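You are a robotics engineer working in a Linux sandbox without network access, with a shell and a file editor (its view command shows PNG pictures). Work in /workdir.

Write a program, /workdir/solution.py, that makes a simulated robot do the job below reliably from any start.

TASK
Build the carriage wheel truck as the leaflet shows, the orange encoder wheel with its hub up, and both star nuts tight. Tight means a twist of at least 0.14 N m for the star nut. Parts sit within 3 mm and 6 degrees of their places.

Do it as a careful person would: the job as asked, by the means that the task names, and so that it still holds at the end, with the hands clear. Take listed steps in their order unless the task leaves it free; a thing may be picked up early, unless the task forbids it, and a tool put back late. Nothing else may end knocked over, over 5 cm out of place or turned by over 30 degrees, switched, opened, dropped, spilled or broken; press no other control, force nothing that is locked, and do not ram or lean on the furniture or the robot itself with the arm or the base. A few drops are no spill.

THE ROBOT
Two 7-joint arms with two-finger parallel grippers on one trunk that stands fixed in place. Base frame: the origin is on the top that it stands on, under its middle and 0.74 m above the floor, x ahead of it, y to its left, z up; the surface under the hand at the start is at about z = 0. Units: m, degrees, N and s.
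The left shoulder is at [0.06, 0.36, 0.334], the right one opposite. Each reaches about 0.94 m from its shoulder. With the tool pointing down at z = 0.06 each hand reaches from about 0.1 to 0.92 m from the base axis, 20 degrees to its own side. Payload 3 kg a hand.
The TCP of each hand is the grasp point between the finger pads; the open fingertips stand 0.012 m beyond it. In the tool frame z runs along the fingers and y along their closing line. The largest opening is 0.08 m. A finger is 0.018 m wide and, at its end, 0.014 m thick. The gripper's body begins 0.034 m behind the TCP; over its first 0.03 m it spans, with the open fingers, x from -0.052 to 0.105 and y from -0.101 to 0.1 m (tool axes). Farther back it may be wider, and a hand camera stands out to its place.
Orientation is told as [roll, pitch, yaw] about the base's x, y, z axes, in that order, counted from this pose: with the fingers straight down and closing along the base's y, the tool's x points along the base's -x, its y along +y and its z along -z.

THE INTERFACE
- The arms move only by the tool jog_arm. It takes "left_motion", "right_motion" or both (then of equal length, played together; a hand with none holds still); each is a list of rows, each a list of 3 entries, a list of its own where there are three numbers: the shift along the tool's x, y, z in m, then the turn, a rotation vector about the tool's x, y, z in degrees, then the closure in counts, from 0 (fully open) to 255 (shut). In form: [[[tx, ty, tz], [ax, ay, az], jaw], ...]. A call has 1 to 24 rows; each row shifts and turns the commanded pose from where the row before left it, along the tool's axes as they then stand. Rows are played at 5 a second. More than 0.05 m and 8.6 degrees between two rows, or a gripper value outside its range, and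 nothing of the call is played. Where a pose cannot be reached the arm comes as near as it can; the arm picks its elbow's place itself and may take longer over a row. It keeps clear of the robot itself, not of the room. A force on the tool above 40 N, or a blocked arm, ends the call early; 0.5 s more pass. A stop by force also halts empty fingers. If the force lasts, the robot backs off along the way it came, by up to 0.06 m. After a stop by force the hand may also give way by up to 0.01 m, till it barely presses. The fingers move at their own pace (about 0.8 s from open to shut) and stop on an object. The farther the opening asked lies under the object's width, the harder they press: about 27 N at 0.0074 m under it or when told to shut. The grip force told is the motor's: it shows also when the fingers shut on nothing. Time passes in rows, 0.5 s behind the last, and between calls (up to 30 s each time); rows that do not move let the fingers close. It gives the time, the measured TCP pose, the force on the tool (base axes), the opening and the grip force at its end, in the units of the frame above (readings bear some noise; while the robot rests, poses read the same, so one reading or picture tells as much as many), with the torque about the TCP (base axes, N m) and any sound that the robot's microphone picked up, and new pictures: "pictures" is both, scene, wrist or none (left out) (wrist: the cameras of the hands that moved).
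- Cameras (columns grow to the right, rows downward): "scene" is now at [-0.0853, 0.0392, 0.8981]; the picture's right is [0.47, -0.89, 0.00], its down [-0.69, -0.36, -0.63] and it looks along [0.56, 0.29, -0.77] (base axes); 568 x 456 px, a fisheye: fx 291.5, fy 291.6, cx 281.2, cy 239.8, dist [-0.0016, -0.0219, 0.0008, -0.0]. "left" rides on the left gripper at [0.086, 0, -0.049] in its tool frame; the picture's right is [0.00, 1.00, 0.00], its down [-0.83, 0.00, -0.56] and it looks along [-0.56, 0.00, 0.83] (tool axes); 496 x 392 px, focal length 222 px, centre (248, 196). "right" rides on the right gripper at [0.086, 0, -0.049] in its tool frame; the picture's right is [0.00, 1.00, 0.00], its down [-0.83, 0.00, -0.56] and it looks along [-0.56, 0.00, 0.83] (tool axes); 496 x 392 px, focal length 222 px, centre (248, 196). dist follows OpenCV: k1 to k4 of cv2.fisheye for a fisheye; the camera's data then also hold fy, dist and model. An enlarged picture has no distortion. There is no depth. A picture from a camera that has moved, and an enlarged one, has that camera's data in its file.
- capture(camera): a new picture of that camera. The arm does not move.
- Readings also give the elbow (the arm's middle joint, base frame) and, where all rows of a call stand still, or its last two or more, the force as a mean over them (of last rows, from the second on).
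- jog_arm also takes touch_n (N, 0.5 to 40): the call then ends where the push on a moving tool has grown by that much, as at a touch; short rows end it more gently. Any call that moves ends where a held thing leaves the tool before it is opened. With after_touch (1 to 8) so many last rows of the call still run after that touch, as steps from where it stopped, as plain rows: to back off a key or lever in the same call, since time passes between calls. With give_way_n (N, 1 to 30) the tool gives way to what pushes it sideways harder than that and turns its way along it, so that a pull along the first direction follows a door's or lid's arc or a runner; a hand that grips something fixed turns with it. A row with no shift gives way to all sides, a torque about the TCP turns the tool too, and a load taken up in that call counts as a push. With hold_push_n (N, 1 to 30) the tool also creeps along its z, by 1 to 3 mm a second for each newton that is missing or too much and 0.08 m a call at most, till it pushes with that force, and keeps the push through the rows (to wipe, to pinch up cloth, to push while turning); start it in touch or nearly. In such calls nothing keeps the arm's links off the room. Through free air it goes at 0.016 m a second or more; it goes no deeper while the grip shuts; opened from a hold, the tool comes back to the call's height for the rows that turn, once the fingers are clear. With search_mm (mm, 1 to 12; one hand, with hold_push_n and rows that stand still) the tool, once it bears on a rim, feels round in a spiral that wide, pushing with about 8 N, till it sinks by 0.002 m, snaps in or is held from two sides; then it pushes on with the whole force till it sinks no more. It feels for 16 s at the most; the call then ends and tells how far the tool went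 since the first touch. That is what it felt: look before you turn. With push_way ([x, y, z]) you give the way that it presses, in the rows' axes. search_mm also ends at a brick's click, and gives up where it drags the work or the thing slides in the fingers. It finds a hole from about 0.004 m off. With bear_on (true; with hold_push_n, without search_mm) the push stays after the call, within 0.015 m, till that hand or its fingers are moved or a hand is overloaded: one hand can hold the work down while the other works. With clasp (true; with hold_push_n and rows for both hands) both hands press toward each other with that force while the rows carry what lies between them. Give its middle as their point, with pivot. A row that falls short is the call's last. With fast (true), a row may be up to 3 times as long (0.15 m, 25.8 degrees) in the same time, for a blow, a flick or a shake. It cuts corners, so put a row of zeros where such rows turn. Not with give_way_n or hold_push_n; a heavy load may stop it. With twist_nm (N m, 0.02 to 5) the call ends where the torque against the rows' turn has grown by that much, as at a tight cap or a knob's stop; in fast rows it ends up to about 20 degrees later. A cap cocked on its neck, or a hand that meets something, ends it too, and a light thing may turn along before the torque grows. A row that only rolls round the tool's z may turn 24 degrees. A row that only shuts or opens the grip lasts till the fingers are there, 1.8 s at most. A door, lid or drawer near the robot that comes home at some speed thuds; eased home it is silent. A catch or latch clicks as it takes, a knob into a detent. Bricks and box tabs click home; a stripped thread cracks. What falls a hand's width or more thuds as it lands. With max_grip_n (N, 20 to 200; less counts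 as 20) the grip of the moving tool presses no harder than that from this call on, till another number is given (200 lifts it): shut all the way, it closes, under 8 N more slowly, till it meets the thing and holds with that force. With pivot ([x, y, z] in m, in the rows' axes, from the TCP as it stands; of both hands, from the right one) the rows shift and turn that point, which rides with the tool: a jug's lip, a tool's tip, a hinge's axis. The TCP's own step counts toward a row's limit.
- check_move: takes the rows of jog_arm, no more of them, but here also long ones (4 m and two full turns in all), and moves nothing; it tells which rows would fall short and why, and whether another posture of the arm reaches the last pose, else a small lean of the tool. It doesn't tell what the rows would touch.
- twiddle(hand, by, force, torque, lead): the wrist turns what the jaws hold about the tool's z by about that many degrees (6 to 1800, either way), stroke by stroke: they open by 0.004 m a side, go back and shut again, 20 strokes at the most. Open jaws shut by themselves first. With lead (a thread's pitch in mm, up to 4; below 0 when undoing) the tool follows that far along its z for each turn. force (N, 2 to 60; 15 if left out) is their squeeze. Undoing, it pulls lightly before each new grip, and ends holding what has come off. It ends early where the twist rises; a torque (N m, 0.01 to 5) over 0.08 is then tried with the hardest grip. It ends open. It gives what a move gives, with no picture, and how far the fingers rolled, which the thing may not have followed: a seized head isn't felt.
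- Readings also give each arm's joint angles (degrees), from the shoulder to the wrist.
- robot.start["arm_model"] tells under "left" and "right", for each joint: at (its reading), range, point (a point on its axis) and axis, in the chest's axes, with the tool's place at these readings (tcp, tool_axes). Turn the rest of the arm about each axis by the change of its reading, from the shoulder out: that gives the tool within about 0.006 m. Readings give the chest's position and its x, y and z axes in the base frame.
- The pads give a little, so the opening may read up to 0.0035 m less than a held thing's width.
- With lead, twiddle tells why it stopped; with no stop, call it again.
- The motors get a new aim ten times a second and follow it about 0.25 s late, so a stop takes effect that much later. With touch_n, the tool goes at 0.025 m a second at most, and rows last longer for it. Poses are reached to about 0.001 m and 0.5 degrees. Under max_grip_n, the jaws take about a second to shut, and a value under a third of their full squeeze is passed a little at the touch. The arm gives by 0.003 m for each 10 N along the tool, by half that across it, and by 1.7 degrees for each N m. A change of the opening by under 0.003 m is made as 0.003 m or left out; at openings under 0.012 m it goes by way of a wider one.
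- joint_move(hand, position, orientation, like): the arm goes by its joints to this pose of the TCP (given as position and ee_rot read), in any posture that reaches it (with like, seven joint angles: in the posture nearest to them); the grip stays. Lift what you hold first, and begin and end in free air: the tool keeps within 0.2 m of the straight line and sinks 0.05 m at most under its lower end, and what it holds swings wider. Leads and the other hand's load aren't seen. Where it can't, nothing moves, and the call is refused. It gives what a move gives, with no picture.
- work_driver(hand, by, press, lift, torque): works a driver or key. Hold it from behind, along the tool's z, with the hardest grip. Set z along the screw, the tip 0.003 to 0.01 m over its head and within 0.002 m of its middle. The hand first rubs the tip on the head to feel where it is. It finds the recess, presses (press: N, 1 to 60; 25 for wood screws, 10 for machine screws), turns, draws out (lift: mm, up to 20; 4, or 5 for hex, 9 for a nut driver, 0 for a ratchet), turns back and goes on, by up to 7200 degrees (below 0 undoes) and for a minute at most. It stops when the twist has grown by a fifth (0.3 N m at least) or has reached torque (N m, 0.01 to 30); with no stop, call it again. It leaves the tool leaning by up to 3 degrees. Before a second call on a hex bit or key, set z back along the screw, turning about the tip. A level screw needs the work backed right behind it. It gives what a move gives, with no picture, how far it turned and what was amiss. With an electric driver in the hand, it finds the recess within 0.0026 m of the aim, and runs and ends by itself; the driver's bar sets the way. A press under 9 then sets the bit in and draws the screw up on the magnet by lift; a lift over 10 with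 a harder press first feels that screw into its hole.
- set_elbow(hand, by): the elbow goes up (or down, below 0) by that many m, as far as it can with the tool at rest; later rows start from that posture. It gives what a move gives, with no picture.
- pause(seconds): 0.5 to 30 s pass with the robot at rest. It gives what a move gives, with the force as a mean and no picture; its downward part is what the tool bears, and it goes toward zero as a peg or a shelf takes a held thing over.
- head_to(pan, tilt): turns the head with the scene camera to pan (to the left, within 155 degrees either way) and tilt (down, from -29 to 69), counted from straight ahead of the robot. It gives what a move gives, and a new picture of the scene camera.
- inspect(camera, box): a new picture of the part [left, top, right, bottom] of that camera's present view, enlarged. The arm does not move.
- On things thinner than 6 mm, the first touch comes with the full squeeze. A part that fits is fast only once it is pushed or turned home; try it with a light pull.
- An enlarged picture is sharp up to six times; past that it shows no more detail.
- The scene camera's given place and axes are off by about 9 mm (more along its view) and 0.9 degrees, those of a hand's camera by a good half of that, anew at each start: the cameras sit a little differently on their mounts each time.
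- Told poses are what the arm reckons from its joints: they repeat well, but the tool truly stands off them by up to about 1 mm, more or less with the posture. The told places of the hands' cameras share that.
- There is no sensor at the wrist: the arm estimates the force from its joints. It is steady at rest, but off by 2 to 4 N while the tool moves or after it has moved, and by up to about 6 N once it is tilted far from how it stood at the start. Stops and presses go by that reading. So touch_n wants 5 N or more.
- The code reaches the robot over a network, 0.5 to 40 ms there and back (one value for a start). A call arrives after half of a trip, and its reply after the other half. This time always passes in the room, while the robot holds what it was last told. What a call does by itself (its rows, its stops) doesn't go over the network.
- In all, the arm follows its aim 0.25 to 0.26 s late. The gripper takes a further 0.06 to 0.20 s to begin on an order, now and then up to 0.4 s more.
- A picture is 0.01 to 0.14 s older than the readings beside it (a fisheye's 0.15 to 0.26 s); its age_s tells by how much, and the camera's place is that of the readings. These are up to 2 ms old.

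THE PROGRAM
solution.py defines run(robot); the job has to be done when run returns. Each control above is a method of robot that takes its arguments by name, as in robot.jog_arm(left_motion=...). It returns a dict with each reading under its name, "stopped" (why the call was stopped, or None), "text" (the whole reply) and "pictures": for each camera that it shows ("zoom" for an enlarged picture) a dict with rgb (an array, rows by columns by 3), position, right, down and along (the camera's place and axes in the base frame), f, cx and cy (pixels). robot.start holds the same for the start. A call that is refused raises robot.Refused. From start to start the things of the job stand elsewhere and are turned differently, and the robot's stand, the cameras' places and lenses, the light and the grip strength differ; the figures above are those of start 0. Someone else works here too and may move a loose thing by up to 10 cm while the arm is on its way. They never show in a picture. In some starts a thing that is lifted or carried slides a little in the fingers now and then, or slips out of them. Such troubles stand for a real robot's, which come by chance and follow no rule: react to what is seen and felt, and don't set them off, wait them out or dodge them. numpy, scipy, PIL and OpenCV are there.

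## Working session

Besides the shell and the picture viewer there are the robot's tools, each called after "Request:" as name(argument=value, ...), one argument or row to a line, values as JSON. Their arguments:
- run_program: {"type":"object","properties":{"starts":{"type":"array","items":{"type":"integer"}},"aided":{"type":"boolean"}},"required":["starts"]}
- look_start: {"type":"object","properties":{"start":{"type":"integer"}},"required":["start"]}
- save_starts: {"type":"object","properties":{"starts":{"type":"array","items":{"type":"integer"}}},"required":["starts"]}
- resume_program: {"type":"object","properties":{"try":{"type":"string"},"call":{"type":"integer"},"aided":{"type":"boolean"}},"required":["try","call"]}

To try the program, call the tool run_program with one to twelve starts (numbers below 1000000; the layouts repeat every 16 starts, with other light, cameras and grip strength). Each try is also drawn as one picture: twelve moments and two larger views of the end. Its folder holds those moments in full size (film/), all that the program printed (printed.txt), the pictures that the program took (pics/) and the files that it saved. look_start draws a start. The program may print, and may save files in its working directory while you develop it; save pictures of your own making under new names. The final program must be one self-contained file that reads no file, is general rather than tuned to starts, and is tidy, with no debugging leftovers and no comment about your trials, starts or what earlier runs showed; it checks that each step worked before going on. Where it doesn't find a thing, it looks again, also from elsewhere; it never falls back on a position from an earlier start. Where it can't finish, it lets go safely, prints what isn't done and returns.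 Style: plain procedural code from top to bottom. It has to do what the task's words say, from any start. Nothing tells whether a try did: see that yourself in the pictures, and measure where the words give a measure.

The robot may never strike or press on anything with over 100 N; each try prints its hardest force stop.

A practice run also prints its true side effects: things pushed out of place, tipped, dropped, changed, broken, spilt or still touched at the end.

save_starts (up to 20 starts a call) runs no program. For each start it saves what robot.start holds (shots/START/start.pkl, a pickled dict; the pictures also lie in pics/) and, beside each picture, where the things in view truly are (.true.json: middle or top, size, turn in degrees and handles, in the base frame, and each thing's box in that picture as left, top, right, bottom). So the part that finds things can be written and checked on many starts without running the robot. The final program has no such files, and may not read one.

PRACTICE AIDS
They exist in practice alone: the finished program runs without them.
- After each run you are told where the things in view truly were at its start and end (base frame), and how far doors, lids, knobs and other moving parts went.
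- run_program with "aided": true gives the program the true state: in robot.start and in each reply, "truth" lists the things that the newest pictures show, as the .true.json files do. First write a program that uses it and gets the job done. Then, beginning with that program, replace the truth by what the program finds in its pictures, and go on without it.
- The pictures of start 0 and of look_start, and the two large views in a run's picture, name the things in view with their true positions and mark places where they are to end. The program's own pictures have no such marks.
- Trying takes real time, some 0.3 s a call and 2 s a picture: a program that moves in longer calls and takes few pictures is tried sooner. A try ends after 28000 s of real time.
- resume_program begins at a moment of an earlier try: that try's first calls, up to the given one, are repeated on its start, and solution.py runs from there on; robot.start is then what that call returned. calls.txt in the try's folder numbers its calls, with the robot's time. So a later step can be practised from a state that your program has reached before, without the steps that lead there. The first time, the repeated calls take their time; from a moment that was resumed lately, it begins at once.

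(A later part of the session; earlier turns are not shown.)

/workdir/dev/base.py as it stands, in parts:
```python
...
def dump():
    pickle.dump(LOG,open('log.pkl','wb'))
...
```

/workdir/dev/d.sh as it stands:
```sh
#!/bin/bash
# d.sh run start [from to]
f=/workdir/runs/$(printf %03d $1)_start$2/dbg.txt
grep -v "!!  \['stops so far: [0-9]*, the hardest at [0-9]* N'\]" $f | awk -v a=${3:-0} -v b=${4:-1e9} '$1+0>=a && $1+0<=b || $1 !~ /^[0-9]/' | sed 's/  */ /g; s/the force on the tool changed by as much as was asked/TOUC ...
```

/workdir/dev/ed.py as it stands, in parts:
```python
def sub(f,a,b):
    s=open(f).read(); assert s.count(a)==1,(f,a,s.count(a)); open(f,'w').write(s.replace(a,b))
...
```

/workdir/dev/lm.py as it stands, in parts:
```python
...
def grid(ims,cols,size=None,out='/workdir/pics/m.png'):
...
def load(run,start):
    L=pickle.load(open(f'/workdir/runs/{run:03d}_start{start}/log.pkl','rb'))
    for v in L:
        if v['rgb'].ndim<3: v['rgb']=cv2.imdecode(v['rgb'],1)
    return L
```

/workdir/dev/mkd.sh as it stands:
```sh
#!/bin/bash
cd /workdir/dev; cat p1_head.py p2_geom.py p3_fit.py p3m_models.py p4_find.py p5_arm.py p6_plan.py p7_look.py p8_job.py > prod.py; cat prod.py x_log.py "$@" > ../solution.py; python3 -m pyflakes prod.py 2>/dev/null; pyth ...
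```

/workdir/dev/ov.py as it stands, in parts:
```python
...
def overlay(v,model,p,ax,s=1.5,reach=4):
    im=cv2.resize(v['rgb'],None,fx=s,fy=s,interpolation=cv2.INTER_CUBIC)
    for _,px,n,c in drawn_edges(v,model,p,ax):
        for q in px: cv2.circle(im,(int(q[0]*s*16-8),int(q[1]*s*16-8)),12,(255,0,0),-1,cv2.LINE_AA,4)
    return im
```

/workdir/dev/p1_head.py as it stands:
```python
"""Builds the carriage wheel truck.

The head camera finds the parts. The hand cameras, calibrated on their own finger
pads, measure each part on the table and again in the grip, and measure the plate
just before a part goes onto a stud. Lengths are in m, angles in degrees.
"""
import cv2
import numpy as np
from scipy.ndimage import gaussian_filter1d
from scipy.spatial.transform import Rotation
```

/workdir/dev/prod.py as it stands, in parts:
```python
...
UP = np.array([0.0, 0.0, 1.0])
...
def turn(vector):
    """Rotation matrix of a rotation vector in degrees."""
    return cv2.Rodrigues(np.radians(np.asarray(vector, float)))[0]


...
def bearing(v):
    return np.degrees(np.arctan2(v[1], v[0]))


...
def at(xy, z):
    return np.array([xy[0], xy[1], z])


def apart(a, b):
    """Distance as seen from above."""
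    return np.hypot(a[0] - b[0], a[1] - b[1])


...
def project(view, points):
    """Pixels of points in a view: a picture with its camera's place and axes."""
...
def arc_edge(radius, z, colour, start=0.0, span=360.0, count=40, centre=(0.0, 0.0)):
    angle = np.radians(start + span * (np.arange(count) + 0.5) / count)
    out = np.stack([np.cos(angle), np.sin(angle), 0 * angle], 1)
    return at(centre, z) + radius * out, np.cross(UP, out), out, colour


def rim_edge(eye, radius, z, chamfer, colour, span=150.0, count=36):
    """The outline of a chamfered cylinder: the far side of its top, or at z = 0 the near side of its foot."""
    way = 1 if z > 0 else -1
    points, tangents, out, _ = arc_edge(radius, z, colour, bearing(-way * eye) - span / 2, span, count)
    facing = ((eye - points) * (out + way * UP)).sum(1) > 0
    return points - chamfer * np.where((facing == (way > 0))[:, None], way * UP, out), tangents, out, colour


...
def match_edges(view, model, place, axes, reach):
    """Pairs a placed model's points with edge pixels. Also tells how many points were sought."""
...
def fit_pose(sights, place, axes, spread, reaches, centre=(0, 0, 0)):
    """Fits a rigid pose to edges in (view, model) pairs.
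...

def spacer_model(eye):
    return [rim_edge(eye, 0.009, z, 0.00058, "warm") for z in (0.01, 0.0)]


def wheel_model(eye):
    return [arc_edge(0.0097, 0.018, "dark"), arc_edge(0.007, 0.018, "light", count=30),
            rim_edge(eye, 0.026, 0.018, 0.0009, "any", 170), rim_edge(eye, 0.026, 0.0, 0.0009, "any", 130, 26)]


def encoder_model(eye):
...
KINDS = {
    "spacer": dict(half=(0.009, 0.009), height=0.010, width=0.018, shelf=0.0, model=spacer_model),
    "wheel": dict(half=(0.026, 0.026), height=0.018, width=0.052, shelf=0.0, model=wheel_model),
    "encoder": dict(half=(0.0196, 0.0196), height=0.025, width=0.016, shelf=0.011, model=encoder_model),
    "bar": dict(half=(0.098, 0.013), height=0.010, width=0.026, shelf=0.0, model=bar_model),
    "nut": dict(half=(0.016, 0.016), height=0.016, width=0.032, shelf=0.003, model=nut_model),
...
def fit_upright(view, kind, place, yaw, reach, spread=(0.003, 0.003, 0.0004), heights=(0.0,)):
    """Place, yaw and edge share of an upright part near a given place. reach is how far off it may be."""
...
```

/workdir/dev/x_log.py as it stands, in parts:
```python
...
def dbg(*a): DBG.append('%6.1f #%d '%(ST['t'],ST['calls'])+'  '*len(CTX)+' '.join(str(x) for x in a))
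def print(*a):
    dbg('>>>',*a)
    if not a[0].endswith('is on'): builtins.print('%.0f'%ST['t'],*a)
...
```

```bash
cd /workdir/runs; grep -E "seat (spacer [67]\.|bar 2\.)" 020_start*/dbg.txt | sed 's/  */ /g'; cat ../dev/lm.py ../dev/ov.py; cd ../dev;  W=200 ./d.sh 20 16 325 375; W=200 ./d.sh 20 24 270 410 | grep -v "held\|aim\|!!"
```

```text
020_start17/dbg.txt: 96.9 #97 seat spacer 7.39 v20 sh 0.39
020_start19/dbg.txt: 519.4 #641 seat bar 2.85 v109 sh 0.77
020_start30/dbg.txt: 87.7 #86 seat spacer 6.82 v18 sh 0.47
020_start30/dbg.txt: 499.8 #522 seat bar 2.20 v110 sh 0.85
020_start31/dbg.txt: 484.9 #569 seat bar 2.70 v106 sh 0.78
import sys,glob,pickle,numpy as np,cv2
def grid(ims,cols,size=None,out='/workdir/pics/m.png'):
    size=size or 496
    hh=int(size*392/496)
    rows=(len(ims)+cols-1)//cols
    G=np.zeros((hh*rows,size*cols,3),np.uint8)
    for i,a in enumerate(ims):
        s=min(size/a.shape[1],hh/a.shape[0]); a=cv2.resize(a,None,fx=s,fy=s,interpolation=cv2.INTER_AREA)
        G[hh*(i//cols):,size*(i%cols):][:a.shape[0],:a.shape[1]]=a
    cv2.imwrite(out,G[...,::-1])
def load(run,start):
    L=pickle.load(open(f'/workdir/runs/{run:03d}_start{start}/log.pkl','rb'))
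    for v in L:
        if v['rgb'].ndim<3: v['rgb']=cv2.imdecode(v['rgb'],1)
    return L
exec(open('/workdir/dev/p1_head.py').read());exec(open('/workdir/dev/p2_geom.py').read());exec(open('/workdir/dev/p3_fit.py').read())
exec(open('/workdir/dev/p3m_models.py').read())
from lm import *
np.set_printoptions(suppress=True,precision=2,linewidth=200)
def overlay(v,model,p,ax,s=1.5,reach=4):
    im=cv2.resize(v['rgb'],None,fx=s,fy=s,interpolation=cv2.INTER_CUBIC)
    for _,px,n,c in drawn_edges(v,model,p,ax):
        for q in px: cv2.circle(im,(int(q[0]*s*16-8),int(q[1]*s*16-8)),12,(255,0,0),-1,cv2.LINE_AA,4)
    return im
 331.4 #340 calibrated right [-2.62 -2.11 2.74] [ 0.41 -0.1 -0.61] v75 sh 
 336.8 #343 goto right [281.2 -368.1 26.9 y-2.1 l15.0] of 39 checks 29 elbows [[-11, 59, 49], [2, -47, 64]]
 337.8 #345 stock 76 enc(282,-369)1.7
 337.8 #346 part True encoder [ 281.64 -368.04 0.24] -0.0 v77 sh 1.00
 341.0 #350 part True encoder [ 281.55 -367.94 0.31] -0.0 v78 sh 0.98
 355.2 #366 aim [0.5 0.47 1.26]
 355.9 #367 !! ["right hand out of reach, approached as far as the arm can: row 1 (row 1: the arm would meet the robot's body; short by 0.004 m and 0.0 degrees)"] [('[291.1 -367.8 62.3 y-2.2 l15.1]', 
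 355.9 #367 >>> encoder: the fingers met something over the encoder
 355.9 #367 recover
 356.9 #368 pick ('encoder', 0)
 360.1 #383 goto right [281.5 -367.9 27.9 y42.9 l30.0] of 39 checks 42 elbows [[-11, 59, 49], [10, -47, 64]]
 361.2 #385 stock 79 enc(281,-369)1.7
 361.2 #386 part True encoder [ 281.85 -368.24 0.28] 3.5 v80 sh 0.99
 364.6 #390 part True encoder [ 281.7 -368.08 0.4 ] 3.5 v81 sh 0.99
 364.6 #390 aim [-0.11 0.05 -0.9 ]
 369.0 #394 held True [-13.31 0.01 24.16] lean 30.1 skew -0.09 w 0.015 v82 sh 0.98
 371.1 #396 put_on right ('encoder', 0)
 374.2 #398 goto right [367.7 90.5 135.0 y2.1 l0.0] of 60 checks 43 elbows [[-11, 59, 49], [6, -15, 59]]
 273.7 #285 calibrated right [-1.87 -1.4 0.32] [-0.35 0.4 -0.19] v62 sh 
 280.0 #333 goto right [234.1 358.6 16.9 y-13.6 l30.0] of 51 checks 69 elbows [[7, 29, 65], [22, -10, 45]]
 281.0 #335 stock 63 spa(233,358)2.5
 281.0 #336 part False spacer [233.07 357.59 0. ] 0.0 v64 sh 0.42
 281.0 #336 survey
 289.3 #346 stock 64 enc(423,-13)1.8 nut(223,-77)2.6 nut(185,118)2.3 spa(231,360)3.3 bar(81,127)2.6
 304.6 #393 goto right [231.0 360.0 16.9 y-13.4 l30.0] of 51 checks 114 elbows [[8, 29, 65], [22, -10, 45]]
 305.6 #395 stock 65 spa(233,358)2.4
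 305.6 #396 part False spacer [233. 358. 0.] 0.0 v66 sh 0.43
 305.6 #396 survey
 314.0 #406 stock 66 enc(425,-12)1.8 nut(223,-77)2.6 nut(185,119)2.3 spa(231,360)3.3 bar(81,127)2.7
 326.6 #453 goto right [231.0 360.0 16.9 y-13.4 l30.0] of 51 checks 159 elbows [[8, 29, 65], [22, -10, 45]]
 327.6 #455 stock 67 spa(233,358)2.5
 327.6 #456 part False spacer [233. 358. 0.] 0.0 v68 sh 0.43
 327.6 #456 survey
 335.9 #466 stock 68 enc(423,-13)1.8 nut(224,-77)2.6 nut(185,118)2.3 spa(231,360)3.3 bar(81,127)2.6
 349.0 #513 goto right [231.0 360.0 16.9 y-13.4 l30.0] of 51 checks 204 elbows [[8, 29, 65], [22, -10, 45]]
 350.0 #515 stock 69 spa(233,358)2.5
 350.0 #516 part False spacer [233. 358. 0.] 0.0 v70 sh 0.44
 350.0 #516 >>> spacer: no spacer was where it had been seen
 350.0 #516 recover
 350.0 #516 pick ('spacer', 1)
 350.0 #516 survey
 358.1 #526 stock 70 enc(424,-12)1.8 nut(224,-77)2.6 nut(185,118)2.3 spa(231,360)3.3 bar(81,127)2.7
 371.7 #573 goto right [231.0 360.0 16.9 y-13.4 l30.0] of 51 checks 249 elbows [[8, 29, 65], [22, -10, 45]]
 372.7 #575 stock 71 spa(233,358)2.5
 372.7 #576 part False spacer [233. 358. 0.] 0.0 v72 sh 0.44
 372.7 #576 survey
 381.5 #586 stock 72 enc(423,-14)1.8 nut(224,-77)2.6 nut(185,119)2.3 spa(231,360)3.3 bar(81,127)2.6
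 395.5 #633 goto right [231.0 360.0 16.9 y-13.4 l30.0] of 51 checks 294 elbows [[8, 29, 65], [22, -10, 45]]
 396.5 #635 stock 73 spa(233,358)2.5
 396.5 #636 part True spacer [233. 357.92 -0.12] -0.4 v74 sh 0.49
 399.7 #640 part False spacer [233. 357.92 -0.12] -0.4 v75 sh 0.00
 399.7 #640 >>> spacer: the spacer is no longer there
 399.7 #640 recover
 401.5 #641 pick ('spacer', 1)
 404.4 #687 goto right [233.0 357.9 16.9 y-13.5 l30.0] of 51 checks 338 elbows [[8, 29, 65], [22, -10, 45]]
 405.4 #689 stock 76 spa(216,293)3.0
 405.4 #690 part False spacer [233. 357.92 -0.12] -0.4 v77 sh 0.00
```

```bash
cd /workdir/dev; cat > t1.py <<'E'
from ov import *
ims=[]
for st,i in [(24,64),(24,74),(17,20),(30,18),(19,109),(31,106)]:
    v=load(20,st)[i]
    f=max(v['fits'],key=lambda f:f[2]) if len(v['fits'])>3 else v['fits'][-1]
    kind='bar' if i>100 else 'spacer'
    print(st,i,v['tag'],f[0]*1000,f[2],len(v['fits']))
    ims.append(overlay(v,KINDS[kind]['model'],f[0],f[1]))
grid(ims,3,600)
E
python3 t1.py; cat ../runs/020_start*/dbg.txt | grep -E " seat " | awk '{k=$4; a[k]=a[k]" "$NF} END{for(k in a) print k, a[k]}'; cat ../runs/020_start*/dbg.txt | grep -E " part True " | awk '{k=$5; a[k]=a[k]" "$NF} END{for(k in a) print k, a[k]}' | cut -c1-600
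```

```text
24 64 pick/see_part [232.86 358.07  -0.12] 0.4166666666666667 1
24 74 pick/see_part [233.   357.92  -0.12] 0.4861111111111111 1
17 20 see_seat [ 205.86 -162.19   22.24] 0.3888888888888889 32
30 18 see_seat [125.16 -13.08  21.01] 0.4722222222222222 32
19 109 see_seat [173.96 135.16  54.73] 0.7666666666666667 13
31 106 see_seat [294.58 163.34  55.33] 0.775 13
spacer  0.74 0.81 0.79 0.79 0.39 0.69 0.71 0.82 0.65 0.81 0.74 0.69 0.72 0.81 0.71 0.74 0.64 0.81 0.75 0.69 0.58 0.79 0.75 0.68 0.75 0.81 0.76 0.82 0.61 0.81 0.76 0.69 0.76 0.71 0.76 0.68 0.75 0.81 0.76 0.47 0.78 0.75 0.81 0.74 0.69 0.71 0.79
nut  0.81 0.69 0.73 0.66 0.79 0.69 0.83 0.76 0.84 0.68 0.80 0.72 0.84 0.76 0.87 0.76 0.86 0.72 0.88 0.78 0.79 0.76 0.80 0.70 0.84 0.73 0.89 0.72 0.86 0.67 0.81 0.76 0.84 0.71 0.89 0.68 0.77 0.69 0.84 0.82 0.82 0.74 0.87 0.72 0.80 0.74 0.84 0.73 0.83 0.67 0.78 0.68 0.89 0.74 0.72 0.80 0.80 0.76 0.84 0.68 0.90 0.67 0.84 0.71
wheel  0.85 0.87 0.76 0.73 0.86 0.94 0.87 0.89 0.91 0.89 0.83 0.83 0.86 0.87 0.81 0.87 0.84 0.80 0.88 0.86 0.86 0.82 0.86 0.91
encoder  0.84 0.82 0.83 0.82 0.81 0.82 0.83 0.82 0.83 0.82 0.83
bar  0.75 0.77 0.88 0.75 0.82 0.85 0.84 0.79 0.79 0.85 0.78
spacer  0.97 0.90 1.00 1.00 0.99 1.00 1.00 1.00 0.90 0.97 0.96 0.97 0.99 1.00 0.97 0.94 1.00 1.00 1.00 1.00 0.71 0.96 1.00 0.96 0.99 0.89 1.00 0.97 0.94 1.00 0.96 1.00 0.96 0.96 1.00 0.94 0.99 1.00 1.00 1.00 0.96 0.92 0.99 1.00 1.00 1.00 0.99 0.96 0.69 0.85 1.00 1.00 1.00 0.99 1.00 0.96 0.49 0.96 1.00 1.00 0.97 1.00 1.00 1.00 0.97 1.00 1.00 1.00 0.97 1.00 1.00 1.00 0.97 0.64 0.61 0.90 1.00 1.00 1.00 0.99 0.99 1.00 1.00 1.00 1.00 0.99 1.00 1.00 1.00 0.99 1.00 1.00 1.00 1.00 1.00 1.00 0.94 0.97 1.00 1.00 0.94 1.00 0.93 0.97 0.90
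nut  0.87 0.81 0.80 0.81 0.89 0.80 0.78 0.71 0.91 0.74 0.88 0.77 0.87 0.80 0.88 0.75 0.81 0.80 0.84 0.82 0.81 0.80 0.87 0.77 0.80 0.80 0.83 0.88 0.88 0.84 0.78 0.74 0.92 0.83 0.69 0.89 0.87 0.81 0.74 0.80 0.74 0.86 0.78 0.89 0.80
wheel  0.97 0.96 1.00 1.00 0.87 0.81 0.94 0.85 0.89 0.99 1.00 0.82 0.88 0.96 0.89 0.99 0.98 0.94 0.95 0.99 0.98 1.00 0.82 0.98 0.94 0.95 0.85 0.99 0.96 0.98 0.93 0.97 0.95 0.98 0.95 0.88 0.81 0.94 0.91 0.98 0.92 0.97 0.82 0.97 0.98 0.99 0.96 0.96 1.00 0.96
encoder  1.00 1.00 0.98 0.99 0.99 1.00 1.00 1.00 1.00 1.00 0.81 1.00 1.00 1.00 1.00 1.00 1.00 0.97 1.00 1.00 0.99 0.99 1.00 0.99 1.00 1.00 1.00 0.98 1.00
bar  1.00 1.00 0.98 0.96 0.94 1.00 1.00 0.99 1.00 1.00 1.00 1.00 1.00 0.99 1.00 0.98 1.00 1.00 1.00 1.00 0.99 1.00 1.00 1.00 1.00 1.00 1.00 1.00 1.00 1.00 1.00 1.00 0.98
```

View /workdir/pics/m.png

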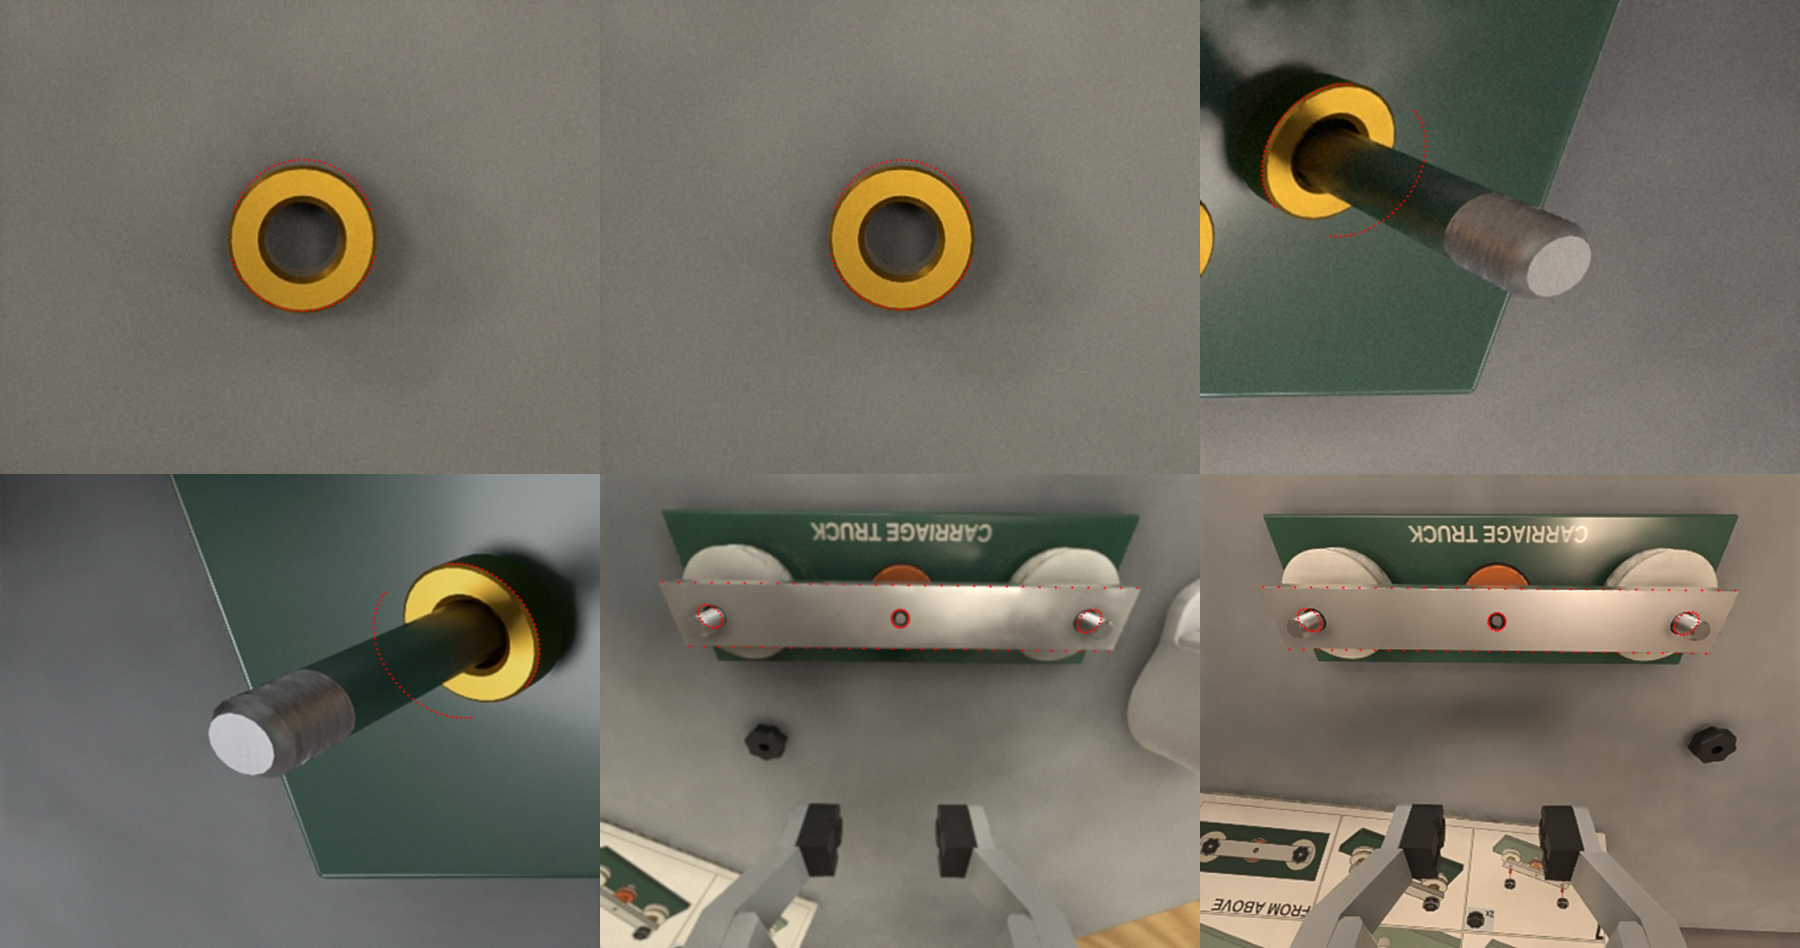

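```bash
cd /workdir/dev; cat pf.py; cat > t2.py <<'E'
from ov import *
import os
R=[]
for st in (16,17,19,20,21,23,24,25,27,28,30,31):
    L=load(20,st)
    txt=open(f'/workdir/runs/020_start{st}/dbg.txt').read()
    import re
    for m in re.finditer(r'part (?:True|False) spacer .* v(\d+) sh',txt): R.append(('part',st,L[int(m.group(1))]))
    for m in re.finditer(r'seat spacer .* v(\d+) sh',txt): R.append(('seat',st,L[int(m.group(1))]))
    for v in L:
        if v['tag'].endswith('see_held') and v['held']['kind']=='spacer': R.append(('held',st,v))
pickle.dump(R,open('/tmp/sp.pkl','wb'));print(len(R))
E
python3 t2.py; cat > t3.py <<'E'
from ov import *
R=pickle.load(open('/tmp/sp.pkl','rb'))
out={}
for tag,st,v in R:
    if not v['fits']: continue
    p,a,sh=max(v['fits'],key=lambda f:f[2])
    if sh<0.65: continue
    if tag=='held': v=dict(v,place=v['mount'][0],axes=v['mount'][1],tool=(np.zeros(3),np.eye(3),v['tool'][2]))
    eye=(v['place']-p)@a;near=bearing(eye);el=np.degrees(np.arctan2(eye[2]-.01,np.hypot(*eye[:2])))
    mm=np.linalg.norm(eye)/v['f']*1000
    row=[el]
    def inw(e): return (e[0],e[1],-e[2],e[3])
    for e in (arc_edge(0.00842,0.01,'warm',near-60,120,24),inw(arc_edge(0.005,0.01,'warm',near-75,150,20)),inw(arc_edge(0.005,0.01,'warm',near+105,150,20)),rim_edge(eye,0.009,0.0,0.00058,'warm')):
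        (pts,hits,n),s=match_edges(v,lambda eye:[e],p,a,int(0.9/mm)+2)
        r=((hits-project(v,pts@a.T+p))*n).sum(1)*mm
        row+=[len(r)/max(s,1),np.median(r) if len(r) else np.nan]
    out.setdefault(tag,[]).append(row)
for t,o in out.items():
    o=np.array(o)
    for lo,hi in ((0,45),(45,55),(55,65),(65,75),(75,91)):
        k=o[(o[:,0]>=lo)&(o[:,0]<hi)]
        if len(k): print(t,lo,len(k),' | '.join('%.2f %+.2f±%.2f'%(k[:,i].mean(),np.nanmedian(k[:,i+1]),np.nanstd(k[:,i+1])) for i in (1,3,5,7)))
E
python3 t3.py
```

```text
exec(open('/workdir/dev/ov.py').read())
from scipy.optimize import least_squares
def held_view(v): return dict(v,place=v['mount'][0],axes=v['mount'][1],tool=(np.zeros(3),np.eye(3),v['tool'][2]))
def best(v): return max(v['fits'],key=lambda f:f[2])
def strip(v): return {k:x for k,x in v.items() if k not in('green','warm','dark','light','any')}
def residuals(v,model,p,a,reach=4):
    out=[]
    for pts,px,n,c in drawn_edges(v,model,p,a):
        o,s=strongest_step(v[c],px,n,reach,c=='any');out.append((o[s>0.02],s))
    return out
def fit_dims(V,mk,q,free,reaches=(10,6,4,3,3),spread=(.003,.003,.0004,1e-4,1e-4,1e-4),qs=1.0):
    """V: list of [view,p,a]; joint fit of dims q (mm) and poses"""
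    q=np.array(q,float);q0=q.copy();P0=[(p.copy(),a.copy()) for _,p,a in V];X=np.zeros((len(V),6));sp=np.array(spread)
    def pose(i,x): return P0[i][0]+x[:3]*sp[:3],turn(x[3:]*sp[3:])@P0[i][1]
    for reach in reaches:
        M=[]
        for i,(v,_,_) in enumerate(V):
            p,a=pose(i,X[i]);eye=(v['place']-p)@a;ed=mk(q)(eye);rec=[]
            for j,e in enumerate(ed):
                for pts,px,n,c in drawn_edges(v,lambda _:[e],p,a):
                    o,s=strongest_step(v[c],px,n,reach,c=='any');idx=np.array([np.argmin(np.linalg.norm(e[0]-t,axis=1)) for t in pts]);g=s>0.03
                    rec.append((j,idx[g],(px+o[:,None]*n)[g],n[g]))
            M.append((eye,rec))
        def res(z):
            qq=q.copy();qq[free]=z[:len(free)];xx=z[len(free):].reshape(-1,6);out=[(qq-q0)/qs,xx.ravel()]
            for i,(eye,rec) in enumerate(M):
                p,a=pose(i,xx[i]);ed=mk(qq)(eye)
                for j,idx,h,n in rec: out.append(((project(V[i][0],ed[j][0][idx]@a.T+p)-h)*n).sum(1))
            return np.concatenate(out)
        r=least_squares(res,np.r_[q[free],X.ravel()],loss='soft_l1',f_scale=max(.5,reach/5),diff_step=None,x_scale=1,max_nfev=15)
        q[free]=r.x[:len(free)];X=r.x[len(free):].reshape(-1,6)
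    return q,[pose(i,X[i]) for i in range(len(V))]
362
part 0 11 0.98 +0.85±0.02 | 1.00 -0.25±0.02 | 1.00 +0.95±0.03 | 1.00 +0.01±0.00
part 45 27 0.98 +0.82±0.02 | 1.00 -0.26±0.03 | 1.00 +0.90±0.02 | 1.00 +0.00±0.00
part 55 49 1.00 +0.78±0.23 | 1.00 -0.20±0.10 | 1.00 +0.74±0.35 | 1.00 -0.01±0.02
part 65 11 1.00 +0.71±0.02 | 1.00 +0.30±0.26 | 1.00 +0.67±0.04 | 0.87 -0.02±0.02
part 75 4 1.00 +0.14±0.24 | 1.00 -0.22±0.29 | 1.00 +0.46±0.40 | 0.78 -0.31±0.30
seat 55 40 0.88 +0.95±0.41 | 1.00 -0.29±0.06 | 0.37 -0.49±0.50 | 0.90 -0.01±0.03
seat 65 2 1.00 +0.87±0.06 | 1.00 -0.33±0.08 | 0.40 -0.40±0.09 | 0.79 -0.04±0.01
held 0 154 0.69 +0.11±0.27 | 0.69 -0.30±0.09 | 0.41 -0.17±0.56 | 1.00 +0.00±0.01
held 45 27 0.75 +0.36±0.38 | 0.74 -0.20±0.07 | 0.42 +0.23±0.50 | 0.99 -0.00±0.00
held 55 12 0.82 +0.89±0.31 | 0.99 +0.11±0.09 | 0.78 +0.32±0.54 | 0.98 +0.00±0.01
held 65 4 0.74 +0.21±0.31 | 1.00 +0.09±0.21 | 0.69 +0.82±0.30 | 0.82 +0.00±0.01
```

```bash
cd /workdir/dev; cat ed.py; python3 - <<'E'
from ed import *
sub('p3m_models.py','''def spacer_model(eye):
    return [rim_edge(eye, 0.009, z, 0.00058, "warm") for z in (0.01, 0.0)]
''','''def spacer_model(eye):
    """The outline and, from high up, the top's near rims, since the side may only mirror what it stands on."""
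    near, slope = bearing(eye), (eye[2] - 0.01) / np.hypot(*eye[:2])
    edges = [rim_edge(eye, 0.009, z, 0.00058, "warm") for z in ((0.01, 0.0) if slope < 3 else (0.01,))]
    if slope > 1.3:
        points, tangents, outward, _ = arc_edge(0.00525, 0.01, "warm", near - 75, 150, 24)
        edges += [(points, tangents, -outward, "warm"), arc_edge(0.009, 0.00942, "warm", near - 50, 100, 18)]
    return edges
''')
E
./mkd.sh; cat > t3.py <<'E'
from lm import *
exec(open('prod.py').read())
np.set_printoptions(suppress=True,precision=2,linewidth=200)
R=pickle.load(open('/tmp/sp.pkl','rb'))
o={'part':[],'seat':[],'held':[]}
for tag,st,v in R:
    if not v['fits']: continue
    p,a,sh=max(v['fits'],key=lambda f:f[2])
    if tag=='part' and sh>0.3:
        q,y,s=fit_upright(v,'spacer',at(p,0)+[.002,.001,0],0,0.01);o[tag].append([sh,s,*((q-p)*1000)])
    if tag=='held':
        v=dict(v,place=v['mount'][0],axes=v['mount'][1],tool=(np.zeros(3),np.eye(3),v['tool'][2]))
        q,b,s=fit_pose([(v,spacer_model)],p,a,[0.0005, 0.001, 0.0005, 0.1, 0.5, .5], (8, 4, 3), (0,0,.005));o[tag].append([sh,s,*((q-p)*1000)])
    if tag=='seat':
        z0=min((0.014,0.042),key=lambda z:abs(z-p[2]))
        pl,yaw=v['plate'];place=min((pl+turn([0,0,yaw])@[k*.08,0,z0] for k in(-1,1)),key=lambda q:apart(q,p))
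        fits=[fit_pose([(v,spacer_model)],place+z*UP,np.eye(3),[0.0004, 0.0004, 0.001, 0.3, 0.3, 4], (6, 3)) for z in np.arange(0,0.02,0.002)]
        q,_,s=max(fits,key=lambda f:f[2]-2*(f[0][2]-place[2]));o[tag].append([sh,s,*((q-place)*1000)])
for t,k in o.items():
    k=np.array(k);print(t,len(k),k.mean(0),k.std(0));print(k[np.argsort(k[:,1])[:5]]);print(k[np.argsort(k[:,0])[:3]])
E
OMP_NUM_THREADS=1 python3 t3.py
```

```text
def sub(f,a,b):
    s=open(f).read(); assert s.count(a)==1,(f,a,s.count(a)); open(f,'w').write(s.replace(a,b))
def between(f,a,b,new):
    s=open(f).read(); i=s.index(a); j=s.index(b,i) if b else len(s); open(f,'w').write(s[:i]+new+s[j:])
1386 prod.py
part 110 [ 0.94  0.94  0.01 -0.   -0.  ] [0.14 0.07 0.04 0.03 0.07]
[[ 0.71  0.68 -0.06  0.07  0.25]
 [ 0.94  0.69  0.   -0.02  0.08]
 [ 0.61  0.71 -0.03  0.   -0.05]
 [ 0.9   0.72 -0.01 -0.01  0.01]
 [ 0.96  0.76  0.    0.   -0.01]]
[[ 0.42  0.81  0.11 -0.11 -0.05]
 [ 0.43  0.83  0.14  0.07 -0.06]
 [ 0.43  0.81  0.15  0.05 -0.09]]
seat 47 [ 0.73  0.76  0.09  0.01 -0.59] [0.08 0.08 0.33 0.31 0.4 ]
[[ 0.39  0.51  0.37 -0.29 -1.32]
 [ 0.47  0.54  0.39 -0.22 -1.19]
 [ 0.76  0.56 -0.03 -0.18 -1.27]
 [ 0.74  0.61 -0.05 -0.23 -1.24]
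 [ 0.75  0.67  0.11 -0.27 -1.11]]
[[ 0.39  0.51  0.37 -0.29 -1.32]
 [ 0.47  0.54  0.39 -0.22 -1.19]
 [ 0.58  0.69  0.67  0.41 -0.24]]
held 197 [ 0.98  0.96  0.02  0.   -0.01] [0.04 0.09 0.04 0.   0.03]
[[ 0.68  0.53  0.11  0.   -0.08]
 [ 0.95  0.63  0.   -0.    0.02]
 [ 0.98  0.64  0.04  0.   -0.03]
 [ 1.    0.66  0.01 -0.    0.01]
 [ 0.68  0.68  0.12  0.01 -0.07]]
[[ 0.68  0.53  0.11  0.   -0.08]
 [ 0.68  0.68  0.12  0.01 -0.07]
 [ 0.82  1.    0.03  0.03 -0.03]]
```

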